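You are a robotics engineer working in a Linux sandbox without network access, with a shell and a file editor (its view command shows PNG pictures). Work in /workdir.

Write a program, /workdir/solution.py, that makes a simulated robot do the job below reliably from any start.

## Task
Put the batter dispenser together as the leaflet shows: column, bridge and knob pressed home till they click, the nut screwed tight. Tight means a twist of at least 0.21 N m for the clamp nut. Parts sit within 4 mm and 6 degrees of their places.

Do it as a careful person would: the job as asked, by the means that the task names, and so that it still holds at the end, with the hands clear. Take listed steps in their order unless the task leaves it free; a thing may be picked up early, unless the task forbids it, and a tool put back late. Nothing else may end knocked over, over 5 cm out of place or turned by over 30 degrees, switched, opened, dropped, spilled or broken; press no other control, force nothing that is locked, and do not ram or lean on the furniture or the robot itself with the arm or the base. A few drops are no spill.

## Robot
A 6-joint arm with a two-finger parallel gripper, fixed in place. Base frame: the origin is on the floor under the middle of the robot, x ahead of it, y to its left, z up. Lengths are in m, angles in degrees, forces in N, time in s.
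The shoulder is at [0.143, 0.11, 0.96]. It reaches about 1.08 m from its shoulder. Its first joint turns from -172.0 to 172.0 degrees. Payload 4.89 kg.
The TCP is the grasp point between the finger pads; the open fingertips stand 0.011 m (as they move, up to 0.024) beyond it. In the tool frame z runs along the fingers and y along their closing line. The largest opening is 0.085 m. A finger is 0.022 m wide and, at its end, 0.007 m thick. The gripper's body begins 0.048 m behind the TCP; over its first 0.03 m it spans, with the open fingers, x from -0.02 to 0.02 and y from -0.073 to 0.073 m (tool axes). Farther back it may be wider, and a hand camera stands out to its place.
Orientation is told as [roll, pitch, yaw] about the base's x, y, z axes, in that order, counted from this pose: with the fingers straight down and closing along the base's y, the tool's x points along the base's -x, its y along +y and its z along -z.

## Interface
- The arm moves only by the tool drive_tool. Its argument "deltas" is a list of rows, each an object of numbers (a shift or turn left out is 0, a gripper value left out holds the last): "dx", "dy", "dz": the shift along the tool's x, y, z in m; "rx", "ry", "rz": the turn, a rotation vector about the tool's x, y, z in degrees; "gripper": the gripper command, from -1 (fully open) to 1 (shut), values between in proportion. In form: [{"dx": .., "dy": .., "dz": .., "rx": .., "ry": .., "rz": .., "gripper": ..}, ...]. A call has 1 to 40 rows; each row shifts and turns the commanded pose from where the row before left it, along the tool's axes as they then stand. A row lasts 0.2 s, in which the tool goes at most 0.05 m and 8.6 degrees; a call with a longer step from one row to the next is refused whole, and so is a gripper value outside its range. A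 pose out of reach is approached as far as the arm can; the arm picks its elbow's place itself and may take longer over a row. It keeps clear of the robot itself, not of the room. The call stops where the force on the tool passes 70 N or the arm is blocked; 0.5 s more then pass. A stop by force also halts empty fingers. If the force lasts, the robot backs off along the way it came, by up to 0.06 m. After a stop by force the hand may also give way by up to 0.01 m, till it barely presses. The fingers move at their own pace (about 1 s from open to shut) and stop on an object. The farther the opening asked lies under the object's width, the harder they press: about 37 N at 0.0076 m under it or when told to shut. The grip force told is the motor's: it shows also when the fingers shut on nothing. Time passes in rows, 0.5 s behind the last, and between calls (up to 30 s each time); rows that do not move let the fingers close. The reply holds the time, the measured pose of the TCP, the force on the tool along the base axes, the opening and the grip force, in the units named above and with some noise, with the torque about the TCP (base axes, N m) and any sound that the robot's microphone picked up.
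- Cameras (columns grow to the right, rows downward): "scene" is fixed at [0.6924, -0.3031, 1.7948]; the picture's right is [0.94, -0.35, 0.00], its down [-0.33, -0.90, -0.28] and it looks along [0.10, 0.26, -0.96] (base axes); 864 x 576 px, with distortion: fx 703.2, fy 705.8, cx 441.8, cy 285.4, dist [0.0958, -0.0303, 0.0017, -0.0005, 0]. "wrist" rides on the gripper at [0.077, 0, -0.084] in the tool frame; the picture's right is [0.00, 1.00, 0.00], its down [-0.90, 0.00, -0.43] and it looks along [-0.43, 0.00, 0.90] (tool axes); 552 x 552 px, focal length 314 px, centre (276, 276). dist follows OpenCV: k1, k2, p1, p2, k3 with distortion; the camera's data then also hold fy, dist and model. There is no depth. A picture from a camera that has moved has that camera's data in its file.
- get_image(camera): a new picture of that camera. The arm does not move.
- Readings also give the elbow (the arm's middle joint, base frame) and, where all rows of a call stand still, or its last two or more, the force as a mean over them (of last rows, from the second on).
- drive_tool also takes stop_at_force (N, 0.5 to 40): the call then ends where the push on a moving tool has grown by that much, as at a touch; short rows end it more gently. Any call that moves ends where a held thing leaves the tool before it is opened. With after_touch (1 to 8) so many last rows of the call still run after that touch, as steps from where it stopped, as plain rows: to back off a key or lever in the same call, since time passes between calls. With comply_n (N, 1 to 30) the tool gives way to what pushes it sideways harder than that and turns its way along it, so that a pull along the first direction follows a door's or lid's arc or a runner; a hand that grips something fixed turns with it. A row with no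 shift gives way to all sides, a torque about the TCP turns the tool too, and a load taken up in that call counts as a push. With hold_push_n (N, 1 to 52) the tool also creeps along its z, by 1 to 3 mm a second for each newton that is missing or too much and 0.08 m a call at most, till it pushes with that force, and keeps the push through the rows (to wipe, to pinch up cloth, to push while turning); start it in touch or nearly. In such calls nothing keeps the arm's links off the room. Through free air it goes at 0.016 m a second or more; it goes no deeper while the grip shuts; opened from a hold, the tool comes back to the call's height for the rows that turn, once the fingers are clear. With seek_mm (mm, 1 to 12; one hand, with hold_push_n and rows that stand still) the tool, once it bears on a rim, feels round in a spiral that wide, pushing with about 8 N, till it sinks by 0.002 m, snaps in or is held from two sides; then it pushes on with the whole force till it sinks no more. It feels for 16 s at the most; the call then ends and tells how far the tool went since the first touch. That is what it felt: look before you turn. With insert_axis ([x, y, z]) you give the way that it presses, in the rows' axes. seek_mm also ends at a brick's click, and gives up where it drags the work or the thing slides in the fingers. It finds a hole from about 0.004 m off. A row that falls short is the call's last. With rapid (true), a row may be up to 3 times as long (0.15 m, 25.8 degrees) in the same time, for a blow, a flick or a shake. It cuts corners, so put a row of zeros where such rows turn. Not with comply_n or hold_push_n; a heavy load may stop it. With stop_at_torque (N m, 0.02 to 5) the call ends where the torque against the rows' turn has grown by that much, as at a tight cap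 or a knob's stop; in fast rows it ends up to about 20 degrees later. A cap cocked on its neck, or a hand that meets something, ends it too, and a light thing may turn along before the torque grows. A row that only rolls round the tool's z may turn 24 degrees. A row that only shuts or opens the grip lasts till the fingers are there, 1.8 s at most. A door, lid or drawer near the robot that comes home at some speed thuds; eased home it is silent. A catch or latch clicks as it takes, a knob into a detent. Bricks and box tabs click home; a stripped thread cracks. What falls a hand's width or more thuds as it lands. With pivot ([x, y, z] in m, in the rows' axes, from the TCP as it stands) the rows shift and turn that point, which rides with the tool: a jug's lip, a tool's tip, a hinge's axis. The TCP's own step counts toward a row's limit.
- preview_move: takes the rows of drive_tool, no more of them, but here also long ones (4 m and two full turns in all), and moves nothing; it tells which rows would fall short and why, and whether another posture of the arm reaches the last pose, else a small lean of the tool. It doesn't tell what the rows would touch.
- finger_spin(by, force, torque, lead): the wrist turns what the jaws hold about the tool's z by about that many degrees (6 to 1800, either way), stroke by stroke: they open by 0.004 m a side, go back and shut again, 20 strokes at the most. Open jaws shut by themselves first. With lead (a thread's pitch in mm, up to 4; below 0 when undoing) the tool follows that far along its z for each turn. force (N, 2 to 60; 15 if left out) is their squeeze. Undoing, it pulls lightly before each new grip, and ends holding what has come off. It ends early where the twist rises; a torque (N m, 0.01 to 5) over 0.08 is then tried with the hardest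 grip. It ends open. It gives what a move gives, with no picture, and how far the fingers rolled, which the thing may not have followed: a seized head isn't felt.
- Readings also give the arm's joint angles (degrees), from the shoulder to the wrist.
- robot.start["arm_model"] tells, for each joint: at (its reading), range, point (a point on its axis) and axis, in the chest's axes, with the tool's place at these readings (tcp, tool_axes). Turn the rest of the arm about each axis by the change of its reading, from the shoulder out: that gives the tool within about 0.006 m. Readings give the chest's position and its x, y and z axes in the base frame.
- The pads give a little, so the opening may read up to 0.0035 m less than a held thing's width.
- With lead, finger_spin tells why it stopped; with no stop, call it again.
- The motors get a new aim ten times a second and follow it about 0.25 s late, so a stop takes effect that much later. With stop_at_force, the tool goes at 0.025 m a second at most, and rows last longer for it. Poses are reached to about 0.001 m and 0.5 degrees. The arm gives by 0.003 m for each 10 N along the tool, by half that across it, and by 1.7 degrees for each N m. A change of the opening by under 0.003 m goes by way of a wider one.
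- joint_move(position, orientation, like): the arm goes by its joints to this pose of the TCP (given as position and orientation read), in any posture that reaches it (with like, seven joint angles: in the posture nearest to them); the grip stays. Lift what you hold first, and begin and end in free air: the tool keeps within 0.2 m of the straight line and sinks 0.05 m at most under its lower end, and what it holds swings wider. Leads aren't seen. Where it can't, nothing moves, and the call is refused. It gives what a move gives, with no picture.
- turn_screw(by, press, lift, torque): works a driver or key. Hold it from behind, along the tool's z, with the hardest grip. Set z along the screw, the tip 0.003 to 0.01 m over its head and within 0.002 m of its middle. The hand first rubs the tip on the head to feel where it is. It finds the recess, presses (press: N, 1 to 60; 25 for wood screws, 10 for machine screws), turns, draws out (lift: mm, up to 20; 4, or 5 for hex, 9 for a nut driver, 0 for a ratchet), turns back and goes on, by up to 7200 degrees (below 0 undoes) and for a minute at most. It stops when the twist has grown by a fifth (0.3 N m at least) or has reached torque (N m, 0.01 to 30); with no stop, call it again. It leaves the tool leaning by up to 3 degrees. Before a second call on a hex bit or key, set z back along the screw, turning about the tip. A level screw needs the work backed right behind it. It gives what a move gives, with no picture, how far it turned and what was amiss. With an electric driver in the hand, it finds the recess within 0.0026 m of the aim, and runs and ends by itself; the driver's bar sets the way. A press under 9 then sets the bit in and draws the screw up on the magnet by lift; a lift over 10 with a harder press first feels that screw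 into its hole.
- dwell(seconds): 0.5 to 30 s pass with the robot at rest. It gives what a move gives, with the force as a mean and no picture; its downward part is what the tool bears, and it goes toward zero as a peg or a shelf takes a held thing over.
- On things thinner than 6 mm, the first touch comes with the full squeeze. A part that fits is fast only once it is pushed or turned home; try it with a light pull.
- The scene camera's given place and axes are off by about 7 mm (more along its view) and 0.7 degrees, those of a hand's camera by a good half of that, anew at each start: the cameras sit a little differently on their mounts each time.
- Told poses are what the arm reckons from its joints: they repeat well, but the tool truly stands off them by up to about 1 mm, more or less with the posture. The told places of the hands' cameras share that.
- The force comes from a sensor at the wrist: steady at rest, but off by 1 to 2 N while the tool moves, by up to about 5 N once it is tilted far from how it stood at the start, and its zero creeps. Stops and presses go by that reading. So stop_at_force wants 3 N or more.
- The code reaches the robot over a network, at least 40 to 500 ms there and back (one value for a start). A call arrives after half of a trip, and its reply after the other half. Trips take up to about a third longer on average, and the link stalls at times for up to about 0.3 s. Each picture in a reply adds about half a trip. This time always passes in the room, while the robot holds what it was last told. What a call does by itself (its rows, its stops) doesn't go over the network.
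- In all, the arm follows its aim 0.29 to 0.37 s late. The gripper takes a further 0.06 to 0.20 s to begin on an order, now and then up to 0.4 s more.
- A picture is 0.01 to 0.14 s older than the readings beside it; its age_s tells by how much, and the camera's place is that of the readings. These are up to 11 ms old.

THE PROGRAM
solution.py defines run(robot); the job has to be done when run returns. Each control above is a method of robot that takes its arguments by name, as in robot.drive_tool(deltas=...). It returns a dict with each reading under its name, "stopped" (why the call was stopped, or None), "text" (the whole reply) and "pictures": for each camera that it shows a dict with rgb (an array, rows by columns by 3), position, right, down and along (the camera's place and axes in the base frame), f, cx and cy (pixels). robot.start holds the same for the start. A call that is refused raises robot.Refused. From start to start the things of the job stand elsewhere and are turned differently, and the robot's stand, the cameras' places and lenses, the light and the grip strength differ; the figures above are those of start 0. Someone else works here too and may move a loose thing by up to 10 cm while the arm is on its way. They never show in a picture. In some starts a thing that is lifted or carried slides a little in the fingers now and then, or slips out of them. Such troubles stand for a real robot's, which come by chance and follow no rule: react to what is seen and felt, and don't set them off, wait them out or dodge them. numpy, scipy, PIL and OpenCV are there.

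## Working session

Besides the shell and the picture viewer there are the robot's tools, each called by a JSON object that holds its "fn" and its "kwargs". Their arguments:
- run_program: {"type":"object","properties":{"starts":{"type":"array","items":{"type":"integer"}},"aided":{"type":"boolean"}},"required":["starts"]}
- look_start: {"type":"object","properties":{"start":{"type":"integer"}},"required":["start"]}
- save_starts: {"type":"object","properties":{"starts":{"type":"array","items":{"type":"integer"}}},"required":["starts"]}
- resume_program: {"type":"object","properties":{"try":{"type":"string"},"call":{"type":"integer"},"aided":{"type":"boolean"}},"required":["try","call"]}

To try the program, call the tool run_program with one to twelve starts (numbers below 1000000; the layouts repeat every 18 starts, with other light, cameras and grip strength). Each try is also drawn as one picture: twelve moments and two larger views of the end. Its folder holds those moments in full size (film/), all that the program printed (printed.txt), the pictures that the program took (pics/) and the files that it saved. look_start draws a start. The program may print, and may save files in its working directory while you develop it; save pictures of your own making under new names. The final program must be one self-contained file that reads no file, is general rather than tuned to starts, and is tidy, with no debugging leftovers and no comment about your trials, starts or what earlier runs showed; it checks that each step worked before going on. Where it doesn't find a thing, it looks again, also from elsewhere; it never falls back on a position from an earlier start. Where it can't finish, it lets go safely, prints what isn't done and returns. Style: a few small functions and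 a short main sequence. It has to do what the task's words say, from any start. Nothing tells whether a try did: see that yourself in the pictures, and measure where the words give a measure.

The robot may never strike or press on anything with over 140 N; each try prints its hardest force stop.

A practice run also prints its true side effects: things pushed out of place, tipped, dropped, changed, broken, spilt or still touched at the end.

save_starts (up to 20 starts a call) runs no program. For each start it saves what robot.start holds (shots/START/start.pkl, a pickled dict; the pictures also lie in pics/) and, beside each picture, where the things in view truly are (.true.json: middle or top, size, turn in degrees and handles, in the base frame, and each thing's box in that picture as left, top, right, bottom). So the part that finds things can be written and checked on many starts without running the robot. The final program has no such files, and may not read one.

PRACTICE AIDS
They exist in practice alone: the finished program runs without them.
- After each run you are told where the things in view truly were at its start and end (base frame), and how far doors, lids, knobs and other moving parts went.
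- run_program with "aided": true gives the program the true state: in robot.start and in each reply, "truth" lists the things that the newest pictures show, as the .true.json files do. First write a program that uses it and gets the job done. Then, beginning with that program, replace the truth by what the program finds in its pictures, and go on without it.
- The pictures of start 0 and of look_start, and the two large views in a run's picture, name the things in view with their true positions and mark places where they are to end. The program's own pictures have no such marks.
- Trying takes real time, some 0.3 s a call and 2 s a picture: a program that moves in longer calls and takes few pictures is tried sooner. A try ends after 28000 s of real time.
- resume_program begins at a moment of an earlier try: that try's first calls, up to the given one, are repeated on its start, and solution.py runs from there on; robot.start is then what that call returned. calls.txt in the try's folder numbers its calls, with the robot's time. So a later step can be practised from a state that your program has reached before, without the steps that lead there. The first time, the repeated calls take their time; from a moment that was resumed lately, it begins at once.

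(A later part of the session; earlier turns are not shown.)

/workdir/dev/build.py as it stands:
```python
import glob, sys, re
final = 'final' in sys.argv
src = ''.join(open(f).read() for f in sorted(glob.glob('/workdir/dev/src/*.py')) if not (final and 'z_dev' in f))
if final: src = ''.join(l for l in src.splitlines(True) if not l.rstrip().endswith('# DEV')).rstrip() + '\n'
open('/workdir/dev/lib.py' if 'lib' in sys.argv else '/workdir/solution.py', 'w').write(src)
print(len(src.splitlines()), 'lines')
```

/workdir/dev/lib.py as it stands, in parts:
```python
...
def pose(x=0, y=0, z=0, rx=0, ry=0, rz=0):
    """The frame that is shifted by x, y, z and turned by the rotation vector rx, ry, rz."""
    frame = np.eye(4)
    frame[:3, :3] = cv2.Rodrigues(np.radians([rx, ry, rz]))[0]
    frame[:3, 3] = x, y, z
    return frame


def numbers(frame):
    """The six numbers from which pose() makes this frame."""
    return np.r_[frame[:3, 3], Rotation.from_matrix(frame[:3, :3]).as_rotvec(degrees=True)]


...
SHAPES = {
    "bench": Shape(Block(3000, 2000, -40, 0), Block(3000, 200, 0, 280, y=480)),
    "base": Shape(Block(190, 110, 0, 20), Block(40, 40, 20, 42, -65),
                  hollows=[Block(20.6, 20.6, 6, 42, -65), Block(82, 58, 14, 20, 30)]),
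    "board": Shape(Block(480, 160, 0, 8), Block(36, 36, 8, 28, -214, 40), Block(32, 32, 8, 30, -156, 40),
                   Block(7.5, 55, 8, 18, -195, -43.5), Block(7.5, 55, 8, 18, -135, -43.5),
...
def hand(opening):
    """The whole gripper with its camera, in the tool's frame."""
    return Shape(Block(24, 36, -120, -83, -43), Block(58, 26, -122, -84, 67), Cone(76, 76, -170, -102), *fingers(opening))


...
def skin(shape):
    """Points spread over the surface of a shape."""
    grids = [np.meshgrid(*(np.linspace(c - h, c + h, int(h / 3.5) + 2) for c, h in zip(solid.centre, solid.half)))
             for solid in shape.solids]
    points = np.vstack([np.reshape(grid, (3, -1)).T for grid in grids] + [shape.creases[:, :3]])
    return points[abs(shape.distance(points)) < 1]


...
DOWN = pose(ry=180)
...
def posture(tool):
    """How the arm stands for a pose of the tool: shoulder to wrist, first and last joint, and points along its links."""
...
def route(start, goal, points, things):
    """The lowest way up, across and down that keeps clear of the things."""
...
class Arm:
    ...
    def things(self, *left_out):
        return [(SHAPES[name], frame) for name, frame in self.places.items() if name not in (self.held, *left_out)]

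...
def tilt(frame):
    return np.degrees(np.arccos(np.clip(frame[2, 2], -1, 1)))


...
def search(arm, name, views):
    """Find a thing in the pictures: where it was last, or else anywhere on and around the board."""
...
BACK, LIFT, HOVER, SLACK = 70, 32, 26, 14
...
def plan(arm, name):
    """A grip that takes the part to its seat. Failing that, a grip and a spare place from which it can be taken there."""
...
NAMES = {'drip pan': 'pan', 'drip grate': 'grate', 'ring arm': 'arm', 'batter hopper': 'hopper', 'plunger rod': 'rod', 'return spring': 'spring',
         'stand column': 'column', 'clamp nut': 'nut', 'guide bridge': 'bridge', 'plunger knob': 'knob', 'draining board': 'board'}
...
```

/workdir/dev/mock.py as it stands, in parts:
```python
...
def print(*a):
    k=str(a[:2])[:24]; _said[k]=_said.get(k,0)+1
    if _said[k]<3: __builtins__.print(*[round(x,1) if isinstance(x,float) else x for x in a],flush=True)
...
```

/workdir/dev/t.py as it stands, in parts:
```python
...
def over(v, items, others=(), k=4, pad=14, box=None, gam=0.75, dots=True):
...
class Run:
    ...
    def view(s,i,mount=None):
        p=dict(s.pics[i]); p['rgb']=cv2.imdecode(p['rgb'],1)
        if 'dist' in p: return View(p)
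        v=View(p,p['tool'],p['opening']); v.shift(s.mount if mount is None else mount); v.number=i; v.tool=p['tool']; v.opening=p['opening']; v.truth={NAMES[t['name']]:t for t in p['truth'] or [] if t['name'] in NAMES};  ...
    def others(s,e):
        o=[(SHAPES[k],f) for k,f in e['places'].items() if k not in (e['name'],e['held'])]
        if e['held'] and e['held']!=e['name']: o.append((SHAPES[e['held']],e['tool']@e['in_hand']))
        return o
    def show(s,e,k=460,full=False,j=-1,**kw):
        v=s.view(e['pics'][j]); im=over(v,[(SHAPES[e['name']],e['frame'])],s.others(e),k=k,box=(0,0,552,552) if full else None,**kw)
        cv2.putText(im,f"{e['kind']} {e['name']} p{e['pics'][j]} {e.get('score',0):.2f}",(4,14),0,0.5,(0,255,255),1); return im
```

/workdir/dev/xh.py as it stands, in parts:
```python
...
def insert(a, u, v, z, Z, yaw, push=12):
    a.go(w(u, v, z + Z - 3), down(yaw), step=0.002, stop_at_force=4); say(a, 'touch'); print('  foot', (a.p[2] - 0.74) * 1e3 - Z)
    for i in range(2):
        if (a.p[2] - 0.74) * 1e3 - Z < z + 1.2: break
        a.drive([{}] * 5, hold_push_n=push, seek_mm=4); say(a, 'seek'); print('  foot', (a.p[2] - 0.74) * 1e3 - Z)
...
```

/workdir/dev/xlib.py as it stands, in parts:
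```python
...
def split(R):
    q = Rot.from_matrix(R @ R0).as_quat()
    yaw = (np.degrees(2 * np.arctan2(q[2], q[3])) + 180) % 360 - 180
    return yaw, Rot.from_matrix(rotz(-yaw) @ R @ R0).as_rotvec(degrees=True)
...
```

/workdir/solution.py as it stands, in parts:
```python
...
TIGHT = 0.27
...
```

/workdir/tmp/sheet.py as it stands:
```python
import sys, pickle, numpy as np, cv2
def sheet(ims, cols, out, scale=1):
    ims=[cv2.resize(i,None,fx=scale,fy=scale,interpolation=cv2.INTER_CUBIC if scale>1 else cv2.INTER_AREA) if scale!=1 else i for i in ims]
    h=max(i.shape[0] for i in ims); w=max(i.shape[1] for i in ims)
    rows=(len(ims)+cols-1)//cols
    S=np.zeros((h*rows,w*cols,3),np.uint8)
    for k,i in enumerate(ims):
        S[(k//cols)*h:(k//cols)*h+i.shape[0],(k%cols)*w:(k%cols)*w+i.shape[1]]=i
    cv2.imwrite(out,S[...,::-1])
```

```bash
cd /workdir; cp tmp/solution_v2.py solution.py
for s in 0 2 8 11 1 12; do echo == $s; grep -A14 "grip spring" runs/018_start$s/log.txt | head -15 | cut -c1-135; done
```

```text
== 0
[764 #316 p58] grip spring 20 36.8 [-0.1 -0.2 -0.6  0.2  0.1 -0.0] lean 0.0
[773 #319 p59] SLID spring 0.51 0.63 [  1.9   0.1   5.0   0.2 -15.4   0.0] err [ 0.4  0.6 -5.2] tilt 15/0
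[773 #319 p59] guide rod 0.7 [ 0.3 -0.1] err [ 0.8 -1.3 -0.6] tilt 0/0
[781 #321 p60] SLID spring 0.4 0.52 [-4.8  0.1  9.7 -0.0 -2.6 -0.0] err [ -1.3  -0.7 -15.0] tilt 3/15
[781 #321 p60] guide rod 0.73 [-0.0  0.2] err [ 0.7 -1.1 -0.6] tilt 0/0
[787 #323 p61] held spring 0.46 0.46 [ 0.5  0.4  0.0 -0.2 -1.9 -0.1] err [  0.7  -0.8 -15.3] tilt 2/18
[787 #323 p61] guide rod 0.78 [-0.3 -0.3] err [ 0.5 -1.3 -0.6] tilt 0/0
[793 #326 p61] touch spring [-0.0  0.4 66.5] F [0.1 0.3 0.7] M [-1.0  3.0  6.0] o 20 stop
[793 #327 p62] held spring 0.46 0.54 [ 0.1  0.5 -0.0 -0.4 -1.1 -0.1] err [  1.1  -0.1 -15.1] tilt 1/20
[795 #328 p62] push spring [ 0.6 -0.3 66.6] F [-0.1  0.3  1.3] M [-3.0  0.0  5.0] o 20 stop
[812 #329 p62] seek spring [ 0.9 -0.0 66.4] F [-0.2  0.2  8.0] M [2.0 7.0 6.0] o 20 
[812 #330 p63] held spring 0.53 0.49 [ 0.2  0.1  0.0 -0.1 -1.0 -0.0] err [  1.3  -0.1 -15.2] tilt 2/20
[814 #331 p63] push spring [ 2.3 -1.1 66.1] F [-1.0 -0.1  1.8] M [-5.0 -4.0  1.0] o 19 stop
[820 #332 p63] STOP stopped in row 5: it sank and bears again, or is held from two sides; the commanded pose is now the 
[820 #332 p63] seek spring [ 2.0  0.2 50.9] F [-0.5 -1.1  1.4] M [-8.0 -2.0  3.0] o 19 stop
== 2
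[931 #442 p96] grip spring 19 20.4 [-0.2 -0.1 -0.2 -0.2 -0.0  0.1] lean 7.0
[939 #445 p97] SLID spring 0.5 0.64 [ -1.4  -0.5   6.9   0.3 -10.5  -0.0] err [ 3.9 -1.5 -7.3] tilt 11/1
[939 #445 p97] guide rod 0.59 [-0.4 -0.3] err [ 0.5 -1.1 -0.6] tilt 0/0
[939 #445 p97] TROUBLE the spring doesn't go onto its seat
[947 #447 p98] held spring 0.56 0.61 [-0.2  0.1  0.0 -0.1 -1.1 -0.0] err [ 2.0 -1.2 -8.1] tilt 1/11
[951 #448 p98] set down spring [-0.5  0.5 -5.6] F [0.1 0.2 2.5] M [-3.0 10.0  2.0] o 19 
[961 #453 p99] seen spring 0.65 [-6.7  1.0  0.0  0.0  0.0  4.0] err [ 0.3 -1.7 -0.7] tilt 0/0
[966 #455 p100] seen spring 0.62 [ 0.5  0.2  0.0  0.0  0.0 -6.0] err [ 0.8 -1.5 -0.6] tilt 0/0
[975 #459 p100] grip spring 20 20.5 [ 0.2 -0.3 -0.0  0.0  0.1  0.0] lean 7.0
[984 #462 p101] held spring 0.55 0.46 [-0.7 -0.8 -0.0  0.3 -1.7 -0.0] err [ 1.1 -0.9 -0.3] tilt 2/0
[984 #462 p101] guide rod 0.55 [-0.0  0.0] err [ 0.5 -1.0 -0.6] tilt 0/0
[999 #466 p101] touch spring [-0.5  0.8 -0.3] F [ 0.8  0.4 -0.2] M [-4.0 10.0 -1.0] o 20 stop
[1003 #469 p102] seen spring 0.49 [ 0.0  0.7 -0.0  0.0  0.0  4.0] err [ 1.7 -1.3 -0.6] tilt 0/0
[1011 #472 p103] seen bridge 0.76 [ 0.2 -0.1 -0.0  0.0  0.0 -0.6] err [ 0.8 -1.0 -0.2] tilt 0/0
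[1020 #476 p103] grip bridge 26 20.7 [ 0.8 -0.4 -0.2 -0.2 -0.5 -0.4] lean 7.0
== 8
[740 #392 p77] grip spring 19 23.0 [ 0.6 -0.3  0.2 -0.2 -0.3 -0.0] lean 0.0
[748 #395 p78] SLID spring 0.34 0.64 [ -1.9  -0.2   3.0  -0.0 -14.6  -0.0] err [ 2.4 -0.2 -2.1] tilt 15/0
[748 #395 p78] guide rod 0.71 [0.3 0.2] err [0.7 0.5 0.4] tilt 0/0
[751 #397 p79] held spring 0.53 0.61 [-0.1  0.6 -0.0  0.0  0.9 -0.0] err [ 1.7  0.7 -3.1] tilt 1/15
[751 #397 p79] guide rod 0.74 [ 0.4 -0.1] err [1.1 0.2 0.4] tilt 0/0
[756 #400 p79] touch spring [ 0.6 -0.5 76.7] F [-0.5 -0.2  1.2] M [  4.0 -14.0   0.0] o 19 stop
[756 #401 p80] held spring 0.54 0.5 [-0.5  0.1 -0.1 -0.1  0.4 -0.0] err [ 2.1  0.9 -3.0] tilt 0/14
[760 #402 p80] HEARD pop -> 0
[760 #402 p80] push spring [ 1.1 -0.2 62.5] F [ 0.1 -0.1 -0.3] M [  3.0 -21.0  -1.0] o 19 stop
[762 #403 p80] HEARD snap -> 1
[762 #403 p80] STOP stopped in row 5: it sank and bears again, or is held from two sides; the commanded pose is now the 
[762 #403 p80] seek spring [ 2.5  0.0 58.2] F [-0.1 -0.3  0.2] M [  6.0 -23.0   1.0] o 19 stop
[762 #404 p81] held spring 0.64 0.58 [ 0.3 -0.0  0.0 -0.1 -0.6 -0.0] err [ 2.3  0.2 -3.3] tilt 1/9
[772 #406 p81] push spring [ 0.3 -0.5 -3.5] F [-0.1 -0.2  1.0] M [  6.0 -18.0   0.0] o 19 stop
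[776 #409 p82] seen spring 0.53 [-6.5 -0.6  0.0  0.0  0.0 -2.0] err [-2.3 -2.5  0.4] tilt 0/0
== 11
[1137 #493 p109] grip spring 19 20.3 [ 0.8 -0.4  0.1 -0.2  0.1  0.1] lean 21.0
[1146 #496 p110] SLID spring 0.31 0.57 [  2.2   0.5  10.2  -0.3 -15.9   0.1] err [ 2.5  1.4 -1.2] tilt 16/0
[1146 #496 p110] guide rod 0.57 [-0.5 -0.7] err [ 1.3  2.1 -0.2] tilt 0/0
[1146 #496 p110] TROUBLE the spring doesn't go onto its seat
[1154 #498 p111] held spring 0.56 0.58 [ 0.3  0.5  0.0 -0.1  0.4  0.0] err [ 1.5  1.2 -2.8] tilt 1/16
[1158 #499 p111] set down spring [-0.3  0.4 -0.3] F [ 0.3 -1.0  0.2] M [13.0  1.0  2.0] o 19 stop
[1171 #504 p112] seen spring 0.64 [-7.2  2.1 -0.1  0.0  0.0  2.0] err [-0.3  1.7 -0.2] tilt 0/0
[1177 #506 p113] seen spring 0.6 [-0.1  0.1 -0.1  0.0  0.0 -0.0] err [-0.4  1.8 -0.3] tilt 0/0
[1186 #510 p113] grip spring 20 21.0 [ 0.6 -0.3 -0.2  0.0 -0.1  0.1] lean 21.0
[1195 #513 p114] held spring 0.44 0.36 [-0.5  0.6  0.0 -0.4 -0.7  0.1] err [-0.2  1.2  0.4] tilt 1/0
[1195 #513 p114] guide rod 0.54 [-0.6  0.2] err [ 1.0  2.6 -0.2] tilt 0/0
[1210 #517 p114] touch spring [-0.4 -0.5 -0.0] F [ 0.7 -0.6  1.0] M [6.0 8.0 5.0] o 20 stop
[1215 #520 p115] seen spring 0.45 [-3.5 -0.8 -0.0  0.0  0.0 -4.0] err [-3.6  1.8 -0.2] tilt 0/0
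[1221 #523 p116] seen spring 0.57 [ 2.0  0.6  0.0  0.0  0.0 -6.0] err [-1.5  1.6 -0.2] tilt 0/0
[1230 #527 p116] grip spring 20 20.3 [-0.2  0.1 -1.0  0.1 -0.2  0.5] lean 21.0
== 1
[785 #442 p93] grip spring 19 27.2 [-0.3 -0.3 -0.4  0.3 -0.1 -0.2] lean 14.0
[794 #445 p94] held spring 0.53 0.52 [ 0.1 -0.9 -0.0  0.3 -0.1 -0.1] err [-0.0 -1.9  0.8] tilt 0/1
[794 #445 p94] guide rod 0.6 [-0.5 -0.6] err [-0.4 -1.5 -0.1] tilt 0/0
[807 #449 p94] touch spring [-0.9  0.3  0.5] F [0.6 0.1 1.6] M [-6.0  5.0  0.0] o 19 stop
[812 #452 p95] seen spring 0.64 [-1.6  1.4  0.0  0.0  0.0  4.0] err [-1.5 -2.2 -0.0] tilt 0/0
[819 #455 p96] seen bridge 0.78 [ 0.8  0.5 -0.2  0.0  0.0 -0.4] err [ 0.5 -2.1  0.7] tilt 0/0
[826 #459 p96] grip bridge 26 27.0 [ 0.6 -0.2 -0.3 -0.1  0.0 -0.3] lean 14.0
[834 #462 p97] held bridge 0.66 0.65 [-0.4 -0.5 -0.1  0.0 -0.1  0.2] err [ 0.7 -1.9  0.2] tilt 0/0
[834 #462 p97] guide rod 0.49 [0.3 0.4] err [ 0.1 -1.6 -0.1] tilt 0/0
[843 #465 p97] HEARD snap -> 2
[843 #465 p97] touch bridge [-0.1  0.1  0.9] F [ 0.5  0.5 -0.1] M [-18.0  -6.0  -4.0] o 26 stop
[847 #468 p98] seen bridge 0.73 [ 0.5  0.1 -0.1  0.0  0.0  0.2] err [ 0.5 -1.9 -0.6] tilt 0/0
[857 #471 p99] seen knob 0.87 [ 0.6  0.0 -0.1  0.0  0.0 -1.9] err [ 0.5 -1.6 -0.0] tilt 0/0
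[864 #475 p99] grip knob 29 27.2 [-0.0  0.1 -0.0 -0.1 -0.0  0.2] lean 14.0
[873 #478 p100] held knob 0.63 0.74 [ 0.7 -0.9 -2.1  0.1 -1.3 -0.0] err [-0.5 -1.7  2.3] tilt 1/1
== 12
[717 #334 p63] grip spring 19 29.7 [-0.1  0.1 -0.3 -0.0 -0.2 -0.1] lean 7.0
[726 #337 p64] held spring 0.58 0.51 [ 0.1  0.1  0.0  0.2 -1.6 -0.0] err [-1.0 -0.2 -0.4] tilt 2/0
[726 #337 p64] guide rod 0.59 [-0.9 -1.0] err [-1.2 -0.3 -0.7] tilt 0/0
[739 #341 p64] touch spring [-0.4 -0.2  0.4] F [-0.1 -0.3  0.9] M [ 2.0 -1.0  1.0] o 19 stop
[743 #344 p65] seen spring 0.49 [-0.1 -0.7  0.0  0.0  0.0  2.0] err [-0.1 -0.9 -0.7] tilt 0/0
[750 #347 p66] seen bridge 0.74 [ 0.6  0.5 -0.1  0.0  0.0 -0.3] err [-0.4 -0.7 -0.3] tilt 0/0
[758 #351 p66] grip bridge 26 30.3 [ 0.7 -0.7  0.1  0.1 -0.3 -0.3] lean 14.0
[765 #354 p67] held bridge 0.58 0.55 [-0.7 -1.2 -0.1  0.0  0.3  0.1] err [-0.3 -0.8 -1.0] tilt 0/0
[765 #354 p67] guide rod 0.47 [-0.2 -0.2] err [-0.5 -0.3 -0.7] tilt 0/0
[774 #357 p67] HEARD snap, pop -> 1
[774 #357 p67] touch bridge [ 0.3 -0.2 -0.5] F [-0.3 -0.5 -1.4] M [-4.0 -5.0  0.0] o 26 stop
[775 #358 p67] HEARD snap -> 2
[775 #358 p67] push bridge [0.2 0.7 0.1] F [-0.2 -0.3  6.8] M [-14.0  -2.0   3.0] o 26 
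[780 #361 p68] seen bridge 0.73 [-0.1  0.5 -0.1  0.0  0.0 -0.1] err [-0.2 -0.9 -1.2] tilt 0/0
[790 #364 p69] seen knob 0.78 [ 0.5 -0.2 -0.1  0.0  0.0  0.2] err [-1.1 -0.8 -0.3] tilt 0/0
```

```bash
cd /workdir; python dev/build.py lib; grep -H "SLID\|slipped\|thud\|TRUTH MOVED" runs/01[78]_start*/log.txt | grep -v spring | sed 's/runs\///; s/\/log.txt//' | cut -c1-150 | head -60; OMP_NUM_THREADS=1 python - <<'E'
import sys; sys.path.insert(0,'/workdir/dev')
from t import *
ims=[]
for n,i in (('18_0',59),('18_2',97),('18_8',78),('18_11',110)):
    r=Run(n); e=[e for e in r.log if e['kind']=='held' and e['pics'][-1]==i][0]
    v=r.view(i); ims.append(over(v,[(SHAPES['spring'],e['frames'][0])],r.others(e),k=380,pad=30,dots=False))
for n,i in (('18_0',59),('18_2',97),('18_8',78),('18_11',110)):
    r=Run(n); e=[e for e in r.log if e['kind']=='held' and e['pics'][-1]==i][0]
    v=r.view(i); ims.append(over(v,[(SHAPES['spring'],e['frames'][0])],r.others(e),k=380,pad=30))
sheet(ims,4,'/workdir/tmp/a.png')
E
```

```text
1120 lines
018_start0:[93 #20 p8] TRUTH MOVED hopper [-68.0 -29.0   0.0] tilt 0
018_start11:[181 #64 p18] SLID grate 0.29 0.39 [-2.0  0.2 -1.9 -0.0 12.2 -0.2] err [-3.9  5.1  1.0] tilt 12/4
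018_start11:[398 #126 p34] SLID arm 0.42 0.63 [ 2.4 -0.8 -1.3 -0.3 -6.3  0.1] err [-0.5  1.3  0.4] tilt 6/7
018_start11:[484 #164 p43] SLID nut 0.17 0.4 [ -1.7   0.3   1.9  -0.0 -29.0  -0.0] err [ 3.1  2.6 -4.4] tilt 29/39
018_start11:[1372 #579 p126] TROUBLE the knob slipped out of the fingers
018_start12:[574 #284 p52] TRUTH MOVED hopper [-48.0  19.0   0.0] tilt 0
018_start2:[131 #41 p13] TRUTH MOVED grate [-44.0  44.0   0.0] tilt 0
018_start3:[140 #48 p14] SLID grate 0.53 0.65 [ -0.3  -0.0  10.3   0.0 -20.1   0.2] err [  4.4  -2.9 -10.5] tilt 20/0
018_start3:[201 #77 p20] SLID column 0.37 0.59 [-1.0  0.6 13.2  0.1  0.4  0.0] err [-0.2  1.2  0.5] tilt 1/1
018_start3:[244 #96 p24] HEARD thud -> 1
018_start3:[244 #96 p24] TROUBLE the arm slipped out of the fingers
018_start4:[675 #345 p68] TROUBLE the hopper slipped out of the fingers
018_start6:[120 #32 p11] SLID pan 0.56 0.66 [-0.2 -0.3  3.9 -0.1 -5.8 -0.1] err [ 0.9 -2.5 -4.4] tilt 6/1
018_start8:[159 #59 p15] HEARD thud -> 0
018_start8:[159 #59 p15] TROUBLE the column slipped out of the fingers
018_start8:[811 #426 p86] TRUTH MOVED rod [-3.0  9.0  1.0] tilt 9
```

View /workdir/tmp/a.png

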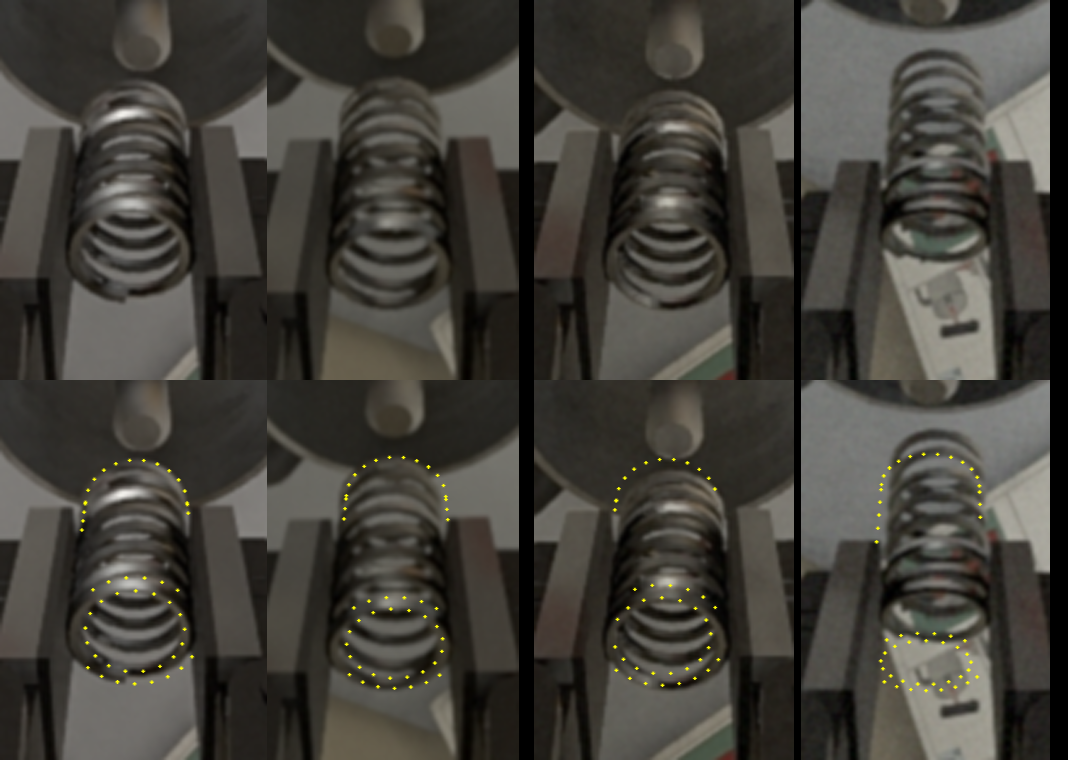

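```bash
cd /workdir; for s in 018_start3 018_start4 018_start8 018_start11 017_start5; do echo == $s; f=runs/$s/log.txt; [ -f $f ] || f=runs/$s/printed.txt; grep -B4 -A2 "slipped out\|thud" $f | grep -v "^Trying" | cut -c1-140 | head -9; n=$(grep -m1 "slipped out" $f | sed 's/.*#\([0-9]*\).*/\1/'); [ -n "$n" ] && awk -v n=$n '$1>=n-3 && $1<=n' runs/$s/calls.txt | tr '\n' ';'; echo; done; OMP_NUM_THREADS=1 python - <<'E'
import sys; sys.path.insert(0,'/workdir/dev')
from t import *
for n,name,i in (('18_3','arm',24),('18_4','hopper',68),('18_8','column',15),('18_11','knob',126)):
    r=Run(n)
    for j in range(i-1,i+4):
        t=[t for t in r.pics[j]['truth'] if NAMES.get(t['name'])==name]
        if t: print(n,j,t[0]['centre'],t[0]['yaw'],t[0]['tilt'],r.pics[j]['tool'][:3,3].round())
E
```

```text
== 018_start3
[217 #84 p22] push column [ 0.9 -1.4 -1.5] F [ 3.4 -1.0 -2.0] M [  2.0 -12.0   0.0] o 20 stop
[222 #87 p23] seen column 0.43 [1.9 0.4 0.0 0.0 0.0 0.5] err [1.9 0.1 0.1] tilt 0/0
[230 #90 p24] seen arm 0.67 [ 1.6  0.9 -3.2  4.1 -0.3  0.2] err [ 0.5  1.1 -1.3] tilt 0/0
[238 #94 p24] grip arm 32 39.9 [-0.3 -0.4  0.1 -0.2 -0.3  0.3] lean 0.3
[244 #96 p24] HEARD thud -> 1
[244 #96 p24] STOP stopped in row 16: the held thing left the tool; the commanded pose is now the measured one
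[244 #96 p24] TROUBLE the arm slipped out of the fingers
[262 #104 p27] seen bridge 0.78 [-0.2  0.1 -0.2  0.0  0.0  0.1] err [-0.6  1.5  0.3] tilt 0/0
[262 #104 p27] seen hopper 0.62 [-0.2 -0.3  0.3  0.0  0.0  0.1] err [-0.7  1.3  1.3] tilt 0/0
93 236.7 s drive_tool;94 238.3 s drive_tool;95 240.4 s drive_tool;96 244.5 s drive_tool;
== 018_start4
[652 #335 p67] press column  [ 0.1  8.2 25.7] F [0.9 0.7 0.3] M [-9.0 16.0  1.0] o 0 stop
[662 #339 p68] seen hopper 0.61 [ 0.0 -0.5  0.5  0.0  0.0 -0.4] err [-0.1  0.6  0.6] tilt 0/0
[670 #343 p68] grip hopper 5 21.2 [-1.0 -0.1  0.5  0.4  0.3  0.0] lean 14.0
[675 #345 p68] STOP stopped in row 9: the held thing left the tool; the commanded pose is now the measured one
[675 #345 p68] TROUBLE the hopper slipped out of the fingers
[692 #353 p71] seen bridge 0.73 [-0.1  0.3 -0.0  0.0  0.0 -0.1] err [ 0.3  1.2 -0.3] tilt 0/0
[692 #353 p71] seen knob 0.9 [-0.1  0.1 -0.0  0.0  0.0 -0.2] err [ 1.1  1.0 -0.6] tilt 0/0
342 668.8 s drive_tool;343 670.1 s drive_tool;344 672.1 s drive_tool;345 674.6 s drive_tool;
== 018_start8
[135 #47 p13] touch grate [-0.0 -0.3  0.1] F [0.2 0.0 0.7] M [3.0 3.0 1.0] o 48 stop
[139 #50 p14] seen grate 0.73 [-0.5  0.6 -0.0  0.0  0.0  0.1] err [1.6 1.6 0.3] tilt 0/0
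[147 #53 p15] seen column 0.77 [-0.2  0.7 -0.1  0.0  0.0 -0.9] err [0.9 0.5 0.2] tilt 0/0
[154 #57 p15] grip column 20 22.0 [ 0.8  0.1 -0.2 -0.2 -0.1 -0.0] lean 0.0
[159 #59 p15] HEARD thud -> 0
[159 #59 p15] STOP stopped in row 11: the held thing left the tool; the commanded pose is now the measured one
[159 #59 p15] TROUBLE the column slipped out of the fingers
[174 #67 p18] seen arm 0.67 [-0.6  1.4 -0.7 -5.2  0.5  0.5] err [0.1 1.0 0.2] tilt 28/28
[174 #67 p18] seen bridge 0.72 [ 0.2 -0.3 -0.0  0.0  0.0  0.4] err [0.7 0.4 0.9] tilt 0/0
56 152.6 s drive_tool;57 153.8 s drive_tool;58 155.7 s drive_tool;59 158.6 s drive_tool;
== 018_start11
[1346 #569 p124] HEARD snap -> 2
[1349 #571 p125] seen bridge 0.58 [ 0.5  0.4 -0.1  0.0  0.0 -0.2] err [ 0.1  1.3 -0.8] tilt 0/0
[1360 #574 p126] seen knob 0.83 [-0.0  0.6 -0.1  0.0  0.0 -3.9] err [ 0.3  2.6 -0.2] tilt 0/0
[1370 #578 p126] grip knob 30 20.9 [ 0.0 -0.2  0.1  0.1 -0.3  0.2] lean 28.0
[1372 #579 p126] TROUBLE the knob slipped out of the fingers
[1394 #587 p129] seen knob 0.9  err [-0.7  1.5 -0.1] tilt 0/0
[1400 #590 p130] seen knob 0.82 [ 0.8  0.7 -0.1  0.0  0.0 -6.0] err [ 0.1  2.1 -0.2] tilt 0/0
576 1365.4 s drive_tool;577 1367.5 s drive_tool;578 1369.9 s drive_tool;579 1372.2 s drive_tool;
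== 017_start5
[694 #300 p40] seen spring 0.55 [ 1.5 -0.4 -0.0  0.0  0.0  0.0] err [0.2 2.2 0.1] tilt 0/0
[694 #300 p40] placed spring True True [ 1.5 -0.4 -0.0  0.0  0.0  0.0] clicks 1
[702 #303 p41] seen bridge 0.76 [0.1 1.3 0.0 0.0 0.0 0.4] err [-1.0  0.4  0.8] tilt 0/0
[710 #307 p41] grip bridge 26 41.8 [-0.1  0.6 -0.6  0.0  0.3 -0.4]
[717 #310 p42] HEARD thud
[717 #310 p42] STOP stopped in row 20: the held thing left the tool; the commanded pose is now the measured one
^

18_3 23 [0.64, -0.044, 0.77] -19.0 0 [884.00  49.00 959.00]
18_3 24 [0.64, -0.044, 0.77] -19.0 0 [591.00 -18.00 867.00]
18_3 25 [0.678, -0.043, 0.77] -25.0 0 [624.00  61.00 971.00]
18_3 26 [0.678, -0.043, 0.77] -25.0 0 [ 787.00 -143.00  969.00]
18_3 27 [0.678, -0.043, 0.77] -25.0 0 [ 920.00 -313.00  966.00]
18_4 67 [0.956, -0.01, 0.801] -45.0 0 [ 885.00  248.00 1000.00]
18_4 68 [0.956, -0.01, 0.801] -45.0 0 [923.00 -40.00 922.00]
18_4 69 [0.956, -0.01, 0.801] -47.0 0 [625.00 272.00 969.00]
18_4 70 [0.956, -0.01, 0.801] -47.0 0 [788.00  68.00 969.00]
18_4 71 [0.956, -0.01, 0.801] -47.0 0 [ 938.00 -113.00  968.00]
18_8 14 [0.51, 0.162, 0.833] -45.0 0 [780.00  85.00 867.00]
18_8 15 [0.51, 0.162, 0.833] -45.0 0 [511.00 161.00 947.00]
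18_8 16 [0.509, 0.161, 0.833] -43.0 0 [449.00 169.00 971.00]
18_8 17 [0.509, 0.161, 0.833] -43.0 0 [610.00 -37.00 969.00]
18_8 18 [0.509, 0.161, 0.833] -43.0 0 [ 777.00 -223.00  970.00]
18_11 125 [1.039, -0.226, 0.755] -91.0 0 [ 922.00  225.00 1062.00]
18_11 126 [1.039, -0.226, 0.755] -91.0 0 [1000.00 -211.00  837.00]
18_11 127 [1.04, -0.227, 0.755] -100.0 0 [624.00 276.00 969.00]
18_11 128 [1.04, -0.227, 0.755] -100.0 0 [786.00  70.00 969.00]
18_11 129 [1.04, -0.227, 0.755] -100.0 0 [ 935.00 -112.00  969.00]
```

```bash
cd /workdir; for s in 4 11 6 12; do echo == $s; grep "pan\|guide base" runs/018_start$s/log.txt | grep -v tighten | sed -n 1,9p | cut -c1-130; done; OMP_NUM_THREADS=1 python - <<'E'
import sys; sys.path.insert(0,'/workdir/dev')
from t import *
ims=[]
for n in ('18_4','18_11'):
    r=Run(n); es=[e for e in r.log if e['name']=='pan' and e['kind'] in('seen','held') and len(e['pics'])==1][:3]
    ims+=[r.show(e,480,pad=25) for e in es]
sheet(ims,3,'/workdir/tmp/a.png')
E
```

```text
== 4
[64 #18 p8] seen pan 0.64 [ 0.9  0.8  0.3  0.0  0.0 -0.0] err [ 0.8  0.9 -0.5] tilt 0/0
[89 #21 p9] seen pan 0.73 [ 0.2  0.1 -0.2  0.0  0.0 -0.1] err [ 1.0  0.8 -0.7] tilt 0/0
[97 #25 p9] grip pan 56 22.5 [-0.7 -0.5 -0.1 -0.0  0.0 -0.1] lean 7.0
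[107 #28 p10] held pan 0.54 0.62 [-1.5  0.4  2.5 -0.1 -1.1 -0.3] err [ 1.9 -0.6 -2.3] tilt 1/0
[107 #28 p10] guide base 0.71 [-0.0 -0.2] 
[112 #31 p10] touch pan [0.0 0.3 3.3] F [ 0.6  0.0 -0.1] M [-2.0 10.0 -2.0] o 56 stop
[117 #34 p11] seen pan 0.58 [ 1.5  0.1 -0.2  0.0  0.0 -0.2] err [ 0.9 -0.3 -4.1] tilt 0/4
[136 #44 p13] guide pan 0.4 [-0.4 -0.1] err [ 1.2 -0.5 -4.1] tilt 0/4
[178 #63 p17] guide base 0.77 [0.2 0.2] 
== 11
[63 #18 p8] seen pan 0.61 [1.3 0.1 0.2 0.0 0.0 0.2] err [-0.5  2.2 -0.0] tilt 0/0
[88 #21 p9] seen pan 0.66 [ 0.2  0.1 -0.2  0.0  0.0 -0.7] err [-0.3  2.1 -0.2] tilt 0/0
[97 #25 p9] grip pan 56 20.7 [ 0.4 -0.6  0.0 -0.1 -0.3  0.1] lean 7.0
[108 #28 p10] held pan 0.47 0.54 [ 0.7  0.7  0.3 -0.3 -0.0  0.1] err [ 1.1  0.4 -0.5] tilt 0/0
[108 #28 p10] guide base 0.48 [-0.1  0.2] 
[115 #31 p10] touch pan [ 0.0 -0.2  4.5] F [ 0.3 -0.8 -0.1] M [11.0  3.0  0.0] o 56 stop
[115 #32 p11] held pan 0.55 0.57 [ 0.0  0.4  0.0 -0.3  0.6 -0.1] err [ 1.4  0.7 -0.7] tilt 1/2
[118 #33 p11] push pan [0.3 0.5 2.0] F [ 0.2 -1.2  0.0] M [17.0 -3.0  2.0] o 56 stop
[123 #36 p12] seen pan 0.41 [ 1.8  0.3 -0.2  0.0  0.0  0.1] err [-0.3  1.5 -3.4] tilt 0/4
== 6
[66 #18 p8] seen pan 0.68 [0.5 0.2 0.2 0.0 0.0 0.5] err [-1.3 -0.3  0.1] tilt 0/0
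[93 #21 p9] seen pan 0.61 [ 1.2  0.3 -0.1  0.0  0.0 -0.9] err [-0.2 -0.9  0.0] tilt 0/0
[103 #25 p9] grip pan 56 35.2 [-0.6 -0.4  0.1 -0.0  0.0 -0.1] lean 0.0
[114 #28 p10] held pan 0.66 0.63 [-0.8 -0.6  0.1  0.2  0.6  0.1] err [ 0.5 -1.4 -0.3] tilt 1/0
[114 #28 p10] guide base 0.72 [0.1 0.2] 
[120 #31 p10] touch pan [ 0.8 -0.2  4.6] F [1.1 0.0 0.2] M [-9.0  4.0 -3.0] o 56 stop
[120 #32 p11] SLID pan 0.56 0.66 [-0.2 -0.3  3.9 -0.1 -5.8 -0.1] err [ 0.9 -2.5 -4.4] tilt 6/1
[126 #35 p12] seen pan 0.49 [ 0.7  0.7  0.0  0.0  0.0 -1.1] err [-1.3 -1.5 -0.1] tilt 0/0
[147 #45 p14] guide pan 0.55 [ 0.3 -0.2] err [-1.3 -1.1 -0.1] tilt 0/0
== 12
[56 #18 p8] seen pan 0.62 [0.9 0.7 0.1 0.0 0.0 0.5] err [-1.8 -0.1 -0.6] tilt 0/0
[84 #21 p9] seen pan 0.51 [ 1.7  2.3  0.1  0.0  0.0 -0.8] err [ 1.1  0.3 -0.5] tilt 0/0
[92 #25 p9] grip pan 56 29.3 [ 0.3  0.5 -0.2 -0.2  0.2 -0.1] lean 0.0
[102 #28 p10] held pan 0.58 0.47 [-0.2 -0.9 -0.1  0.1  0.5  0.2] err [-0.6 -1.4 -0.1] tilt 1/0
[102 #28 p10] guide base 0.71 [0.0 0.0] 
[106 #31 p10] touch pan [ 0.6 -0.1  0.8] F [0.1 0.1 0.4] M [-1.0 -6.0 -2.0] o 56 stop
[111 #34 p11] seen pan 0.5 [0.6 1.8 0.1 0.0 0.0 0.4] err [-2.8 -1.4 -0.6] tilt 0/0
[129 #44 p13] guide pan 0.49 [ 0.2 -0.3] err [-2.8 -1.0 -0.6] tilt 0/0
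[166 #63 p17] guide base 0.74 [ 0.5 -0.3] 
```

View /workdir/tmp/a.png

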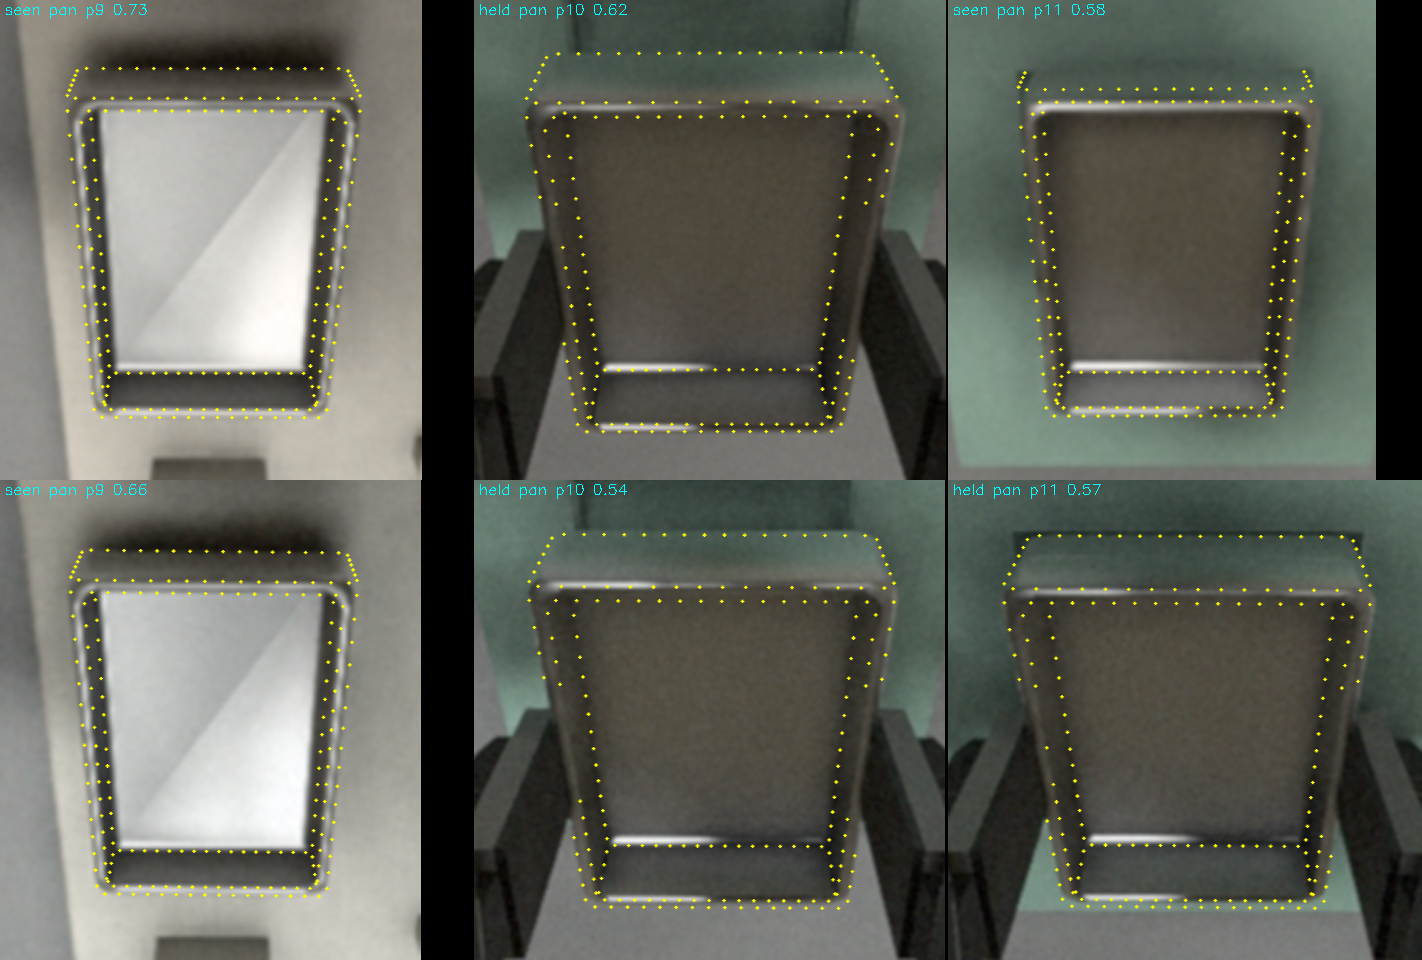

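```bash
cd /workdir; OMP_NUM_THREADS=1 python - <<'E'
import glob,re,collections
out=collections.defaultdict(list)
for f in sorted(glob.glob('runs/018_*/log.txt')):
    s=f.split('start')[1].split('/')[0]; cur=None
    for l in open(f):
        m=re.search(r'\] (touch|push|seek) (\w+) \[\s*(\S+)\s+(\S+)\s+(\S+)\]',l)
        if m:
            if m[1]=='touch': out[m[2]].append(f'{s}:{m[5]}')
            else: out[m[2]][-1]+=f'>{m[1][0]}{m[5]}'
for k,v in out.items(): print(k,' '.join(v))
E
echo; grep -m1 -B6 -A8 "STOP.*70\|STOP.*force on the tool passed\|stopped on its way" runs/018_start6/log.txt | cut -c1-170; echo; grep -A22 "grip hopper" runs/018_start10/log.txt | cut -c1-140 | head -30
```

```text
pan 0:5.7>p3.6>s-0.2 1:5.8>p2.9 10:2.1 11:4.5>p2.0 12:0.8 13:0.5 2:4.3>p-0.1 3:0.6 4:3.3 6:4.6 8:1.0 9:6.1>p5.0>s-0.5
grate 0:12.9>p12.5>s-0.5 1:13.0>p12.9>s-1.2 10:13.2>p13.3>s-0.6 11:6.0>p3.1 11:4.3>p1.3 12:13.5>p13.3>s-0.7 13:12.8>p8.6>s-2.1 2:12.9>p7.0>s-2.8 3:4.6 4:18.8>p6.6>s1.5 6:-0.3 8:0.1 9:13.5>p13.3>s-0.6
column 0:0.3>p-0.9 1:34.0>p0.2 10:3.6>p-0.3 11:0.8>p-0.3 12:-0.4 13:34.0>p0.4 2:32.6>p-0.3 3:0.0 3:32.6>p-1.5 4:0.5 6:1.1>p-0.2 8:0.6>p-0.3 9:33.3>p-0.6
arm 0:21.1>p21.1>s0.6 1:0.9 10:-0.4 11:0.3 12:-0.0 13:20.3>p-0.1 2:20.5>p8.3>s3.1 3:-1.5 4:0.3 6:20.7>p0.1 8:0.5 9:1.1 9:-0.1 9:-0.0
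nut 0:0.3 1:-0.7 10:-0.2 11:5.2>p3.5 11:-4.1 12:-0.1 13:-0.3 2:-0.0 3:-0.1 4:0.4 6:-0.1 8:-0.3 9:0.6
hopper 0:1.5 1:1.4 1:-0.6 10:0.1 10:0.7 10:-0.4 10:-0.2 11:0.5 12:18.7>p0.1 13:1.1 2:2.0 3:1.4 3:-0.4 3:-0.3 4:20.7>p20.6>s-0.5 4:1.6 6:22.9>p0.8 8:0.9 9:1.1
rod 0:-2.4 1:0.7 10:-1.3 11:0.4 12:3.3 13:2.6 2:2.6 3:0.9 4:4.1>p4.0>s3.1 6:0.5 8:0.8 9:-0.5
spring 0:66.5>p66.6>s66.4>p66.1>s50.9 0:64.8>p64.7>s51.6>p48.9>s43.9 1:0.5 11:-0.0 11:-0.4 12:0.4 13:-1.9 2:-0.3 3:-0.3 4:-0.5 6:52.3>p1.4 6:0.1 8:76.7>p62.5>s58.2>p-3.5 8:-5.7 9:0.3
bridge 1:0.9 11:0.2>p-0.0 12:-0.5>p0.1 13:0.2 2:1.0 3:8.1>p4.4>s-1.7>p0.7 4:0.3 6:0.1>p0.2
knob 1:2.1 11:0.4 12:0.8 13:1.0 2:0.9 3:0.3 4:0.9

[847 #337 p59] guide rod 0.43 [-0.8 -0.2] err [ 1.4  0.4 -0.2] tilt 0/0
[857 #340 p59] HEARD snap, pop -> 1
[857 #340 p59] touch bridge [ 0.1 -0.7  0.1] F [ 1.3 -0.2 -1.0] M [-3.0 33.0 -1.0] o 26 stop
[859 #341 p59] push bridge [ 0.4 -0.8  0.2] F [ 2.4 -0.7 -0.2] M [-10.0  17.0  -3.0] o 26 stop
[860 #342 p59] HEARD snap -> 2
[864 #344 p60] seen bridge 0.59 [-0.1 -1.7 -0.1  0.0  0.0  0.6] err [-0.9 -0.6 -0.7] tilt 0/0
[873 #346 p60] STOP stopped in row 23: the force on the tool passed its limit at 70 N (the readings are from after the s
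[873 #346 p60] TROUBLE the arm was stopped on its way: stopped in row 23: the force on the tool passed its limit at 70 N (the readings are from after the stop); the comma
[882 #350 p60] STOP stopped in row 7: the force on the tool passed its limit at 70 N (the readings are from after the st
[882 #350 p60] TROUBLE the arm was stopped on its way: stopped in row 7: the force on the tool passed its limit at 70 N (the readings are from after the stop); the comman
[891 #354 p60] STOP stopped in row 7: the force on the tool passed its limit at 70 N (the readings are from after the st
[891 #354 p60] TROUBLE the arm was stopped on its way: stopped in row 7: the force on the tool passed its limit at 70 N (the readings are from after the stop); the comman
[900 #358 p60] STOP stopped in row 7: the force on the tool passed its limit at 70 N (the readings are from after the st
[900 #358 p60] TROUBLE the arm was stopped on its way: stopped in row 7: the force on the tool passed its limit at 70 N (the readings are from after the stop); the comman
[909 #362 p60] STOP stopped in row 7: the force on the tool passed its limit at 70 N (the readings are from after the st

[745 #356 p72] grip hopper 5 19.5 [ 0.1 -0.5  0.1 -0.1 -0.0 -0.4] lean 28.0
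[752 #359 p73] held hopper 0.47 0.49 [ 1.0  0.2 -0.6 -0.6 -0.2 -0.3] err [-2.3 -0.1 -0.4] tilt 1/1
[752 #359 p73] guide arm 0.56 [-1.0 -1.6] err [ 1.0  1.5 -3.5] tilt 2/0
[763 #362 p73] touch hopper [ 1.4 -0.0  0.1] F [-0.6  0.5 -1.0] M [ -4.0 -19.0   5.0] o 5 stop
[768 #365 p74] seen hopper 0.68 [-1.0  0.1  0.3  0.0  0.0  9.0] err [-0.1  2.8  0.3] tilt 0/0
[773 #368 p75] seen hopper 0.72 [ 0.1 -0.2  0.2  0.0  0.0  0.7] err [-0.0  2.8  0.5] tilt 0/0
[782 #372 p75] grip hopper 6 19.2 [ 0.2 -0.3 -0.3  0.2  0.0  0.2] lean 28.0
[786 #375 p76] held hopper 0.51 0.42 [ 1.2 -0.5 -0.5 -0.9 -0.3 -0.0] err [-0.8  2.3 -0.2] tilt 1/1
[786 #375 p76] guide arm 0.76 [-0.5  2.1] err [ 1.2  2.3 -3.5] tilt 2/0
[797 #378 p76] touch hopper [ 0.1 -0.0  0.7] F [-0.1 -0.4 -0.5] M [ 0.0 -5.0  8.0] o 6 stop
[803 #381 p77] seen hopper 0.68 [-0.7 -0.4  0.3  0.0  0.0 -5.7] err [-2.3  0.8  0.3] tilt 0/0
[808 #384 p78] seen hopper 0.59 [ 0.4 -0.1  0.1  0.0  0.0 -4.1] err [-3.2 -0.4  0.4] tilt 0/0
[817 #388 p78] grip hopper 6 19.7 [ 0.3 -0.3  0.4 -0.1 -0.2 -0.2] lean 28.0
[819 #389 p78] HEARD pop -> 0
[822 #391 p79] held hopper 0.35 0.37 [-0.6  0.6  0.3  0.0 -0.8 -0.3] err [ 0.3 -2.3  0.1] tilt 1/1
[822 #391 p79] guide arm 0.57 [ 1.2 -0.6] err [-0.4  2.0 -2.5] tilt 2/1
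[833 #394 p79] touch hopper [ 0.1  0.2 -0.4] F [ 0.7 -0.2 -2.7] M [-1.0  3.0  0.0] o 6 stop
[835 #395 p79] HEARD snap -> 1
[838 #397 p80] seen hopper 0.51 [-2.5 -1.0  0.1  0.0  0.0 -4.0] err [-3.1 -1.4  0.1] tilt 0/0
[843 #400 p81] seen hopper 0.61 [ 0.4  0.3  0.1  0.0  0.0 -0.7] err [-2.8 -1.7  0.2] tilt 0/0
[852 #404 p81] grip hopper 6 19.8 [ 0.4 -0.4  0.8  0.3 -0.3 -0.4] lean 28.0
[856 #407 p82] held hopper 0.38 0.34 [-0.5  0.3  0.3 -0.2 -0.7 -0.1] err [ 0.1 -2.9 -0.9] tilt 0/1
[856 #407 p82] guide arm 0.62 [-0.0 -0.2] err [ 1.5  0.9 -3.5] tilt 2/0
[867 #410 p82] touch hopper [ 0.7  0.1 -0.2] F [ 0.5 -0.7 -2.0] M [8.0 9.0 4.0] o 5 stop
[872 #413 p83] seen hopper 0.55 [-2.4 -0.3  0.1  0.0  0.0 -1.5] err [-3.1 -1.6  0.2] tilt 0/0
[883 #416 p84] seen rod 0.74 [ 3.6  1.7 -0.0  0.0  0.0  4.0] err [ 2.9  0.9 -0.3] tilt 0/0
[892 #420 p84] grip rod 12 21.0 [ 0.0  0.5 -0.1 -0.1  0.3 -0.3] lean 35.0
[900 #423 p85] held rod 0.4 0.39 [-0.7  0.9  0.2 -0.1  0.8  0.1] err [ 1.9  1.6 -0.1] tilt 1/1
[900 #423 p85] guide hopper 0.53 [0.3 0.2] err [-2.8 -1.7  0.2] tilt 0/0
[917 #427 p85] HEARD pop -> 0
```

```bash
cd /workdir; ls runs/018_start6/film | head -20; OMP_NUM_THREADS=1 python - <<'E'
import sys; sys.path.insert(0,'/workdir/dev')
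from t import *
r=Run('18_6'); e=r.log[-1]; print(e['kind'], numbers(e['tool']))
B=e['places']['board']
for k in ('knob',):
    for x in r.log:
        if x['name']==k: print(x['kind'],x['score'],numbers(inv(B)@x['frame']), x['truth'].get(k,{}).get('centre'))
class A: pass
a=A(); a.places=dict(e['places']); a.held=None; a.things=lambda *l:[(SHAPES[n],f) for n,f in a.places.items() if n not in l]
tool,_=plan(a,'knob'); g=a.places['knob']@tool@pose(z=-BACK); print('goal',numbers(inv(B)@g), tilt(g@DOWN), posture(g)[:3])
print('end',numbers(inv(B)@e['tool']))
s=r.pics[60]['tool']; fr=route(s,g,skin(hand(40)),a.things()); print(len(fr)); print(np.array([np.r_[(inv(B)@f)[:3,3],posture(f)[:3]] for f in fr[::3]]).round())
E
sed -n 344,350p runs/018_start6/calls.txt
```

```text
00_0s.png
01_45s.png
02_93s.png
03_137s.png
04_177s.png
05_250s.png
06_311s.png
07_431s.png
08_537s.png
09_745s.png
10_873s.png
11_936s.png
failure [ 904.40 -280.80  943.70   46.26  170.68   -2.75]
seen 0.8909090909090909 [387.71 -43.33  -0.02   0.00   0.00  45.28] [0.91, -0.287, 0.755]
goal [387.71 -43.33 103.14 -23.94 178.40   0.00] 0.0 (np.float64(796.5060530995468), np.float64(-27.346875357575808), np.float64(2.5084441536248474))
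end [379.10 -41.39 203.79 -22.74 174.94  -0.68]
24
[[ 28.00 178.00 329.00 736.00  -1.00  45.00]
 [ 76.00 145.00 318.00 733.00  -5.00  38.00]
 [148.00  95.00 302.00 738.00 -11.00  28.00]
 [219.00  44.00 286.00 752.00 -17.00  19.00]
 [291.00  -6.00 269.00 775.00 -23.00  10.00]
 [362.00 -56.00 253.00 806.00 -28.00   2.00]
 [371.00 -52.00 203.00 800.00 -28.00   2.00]
 [383.00 -45.00 128.00 796.00 -27.00   2.00]]
344 864.1 s get_image
345 866.3 s drive_tool
346 873.0 s drive_tool
347 874.3 s drive_tool
348 877.6 s drive_tool
349 878.8 s drive_tool
350 882.0 s drive_tool
```

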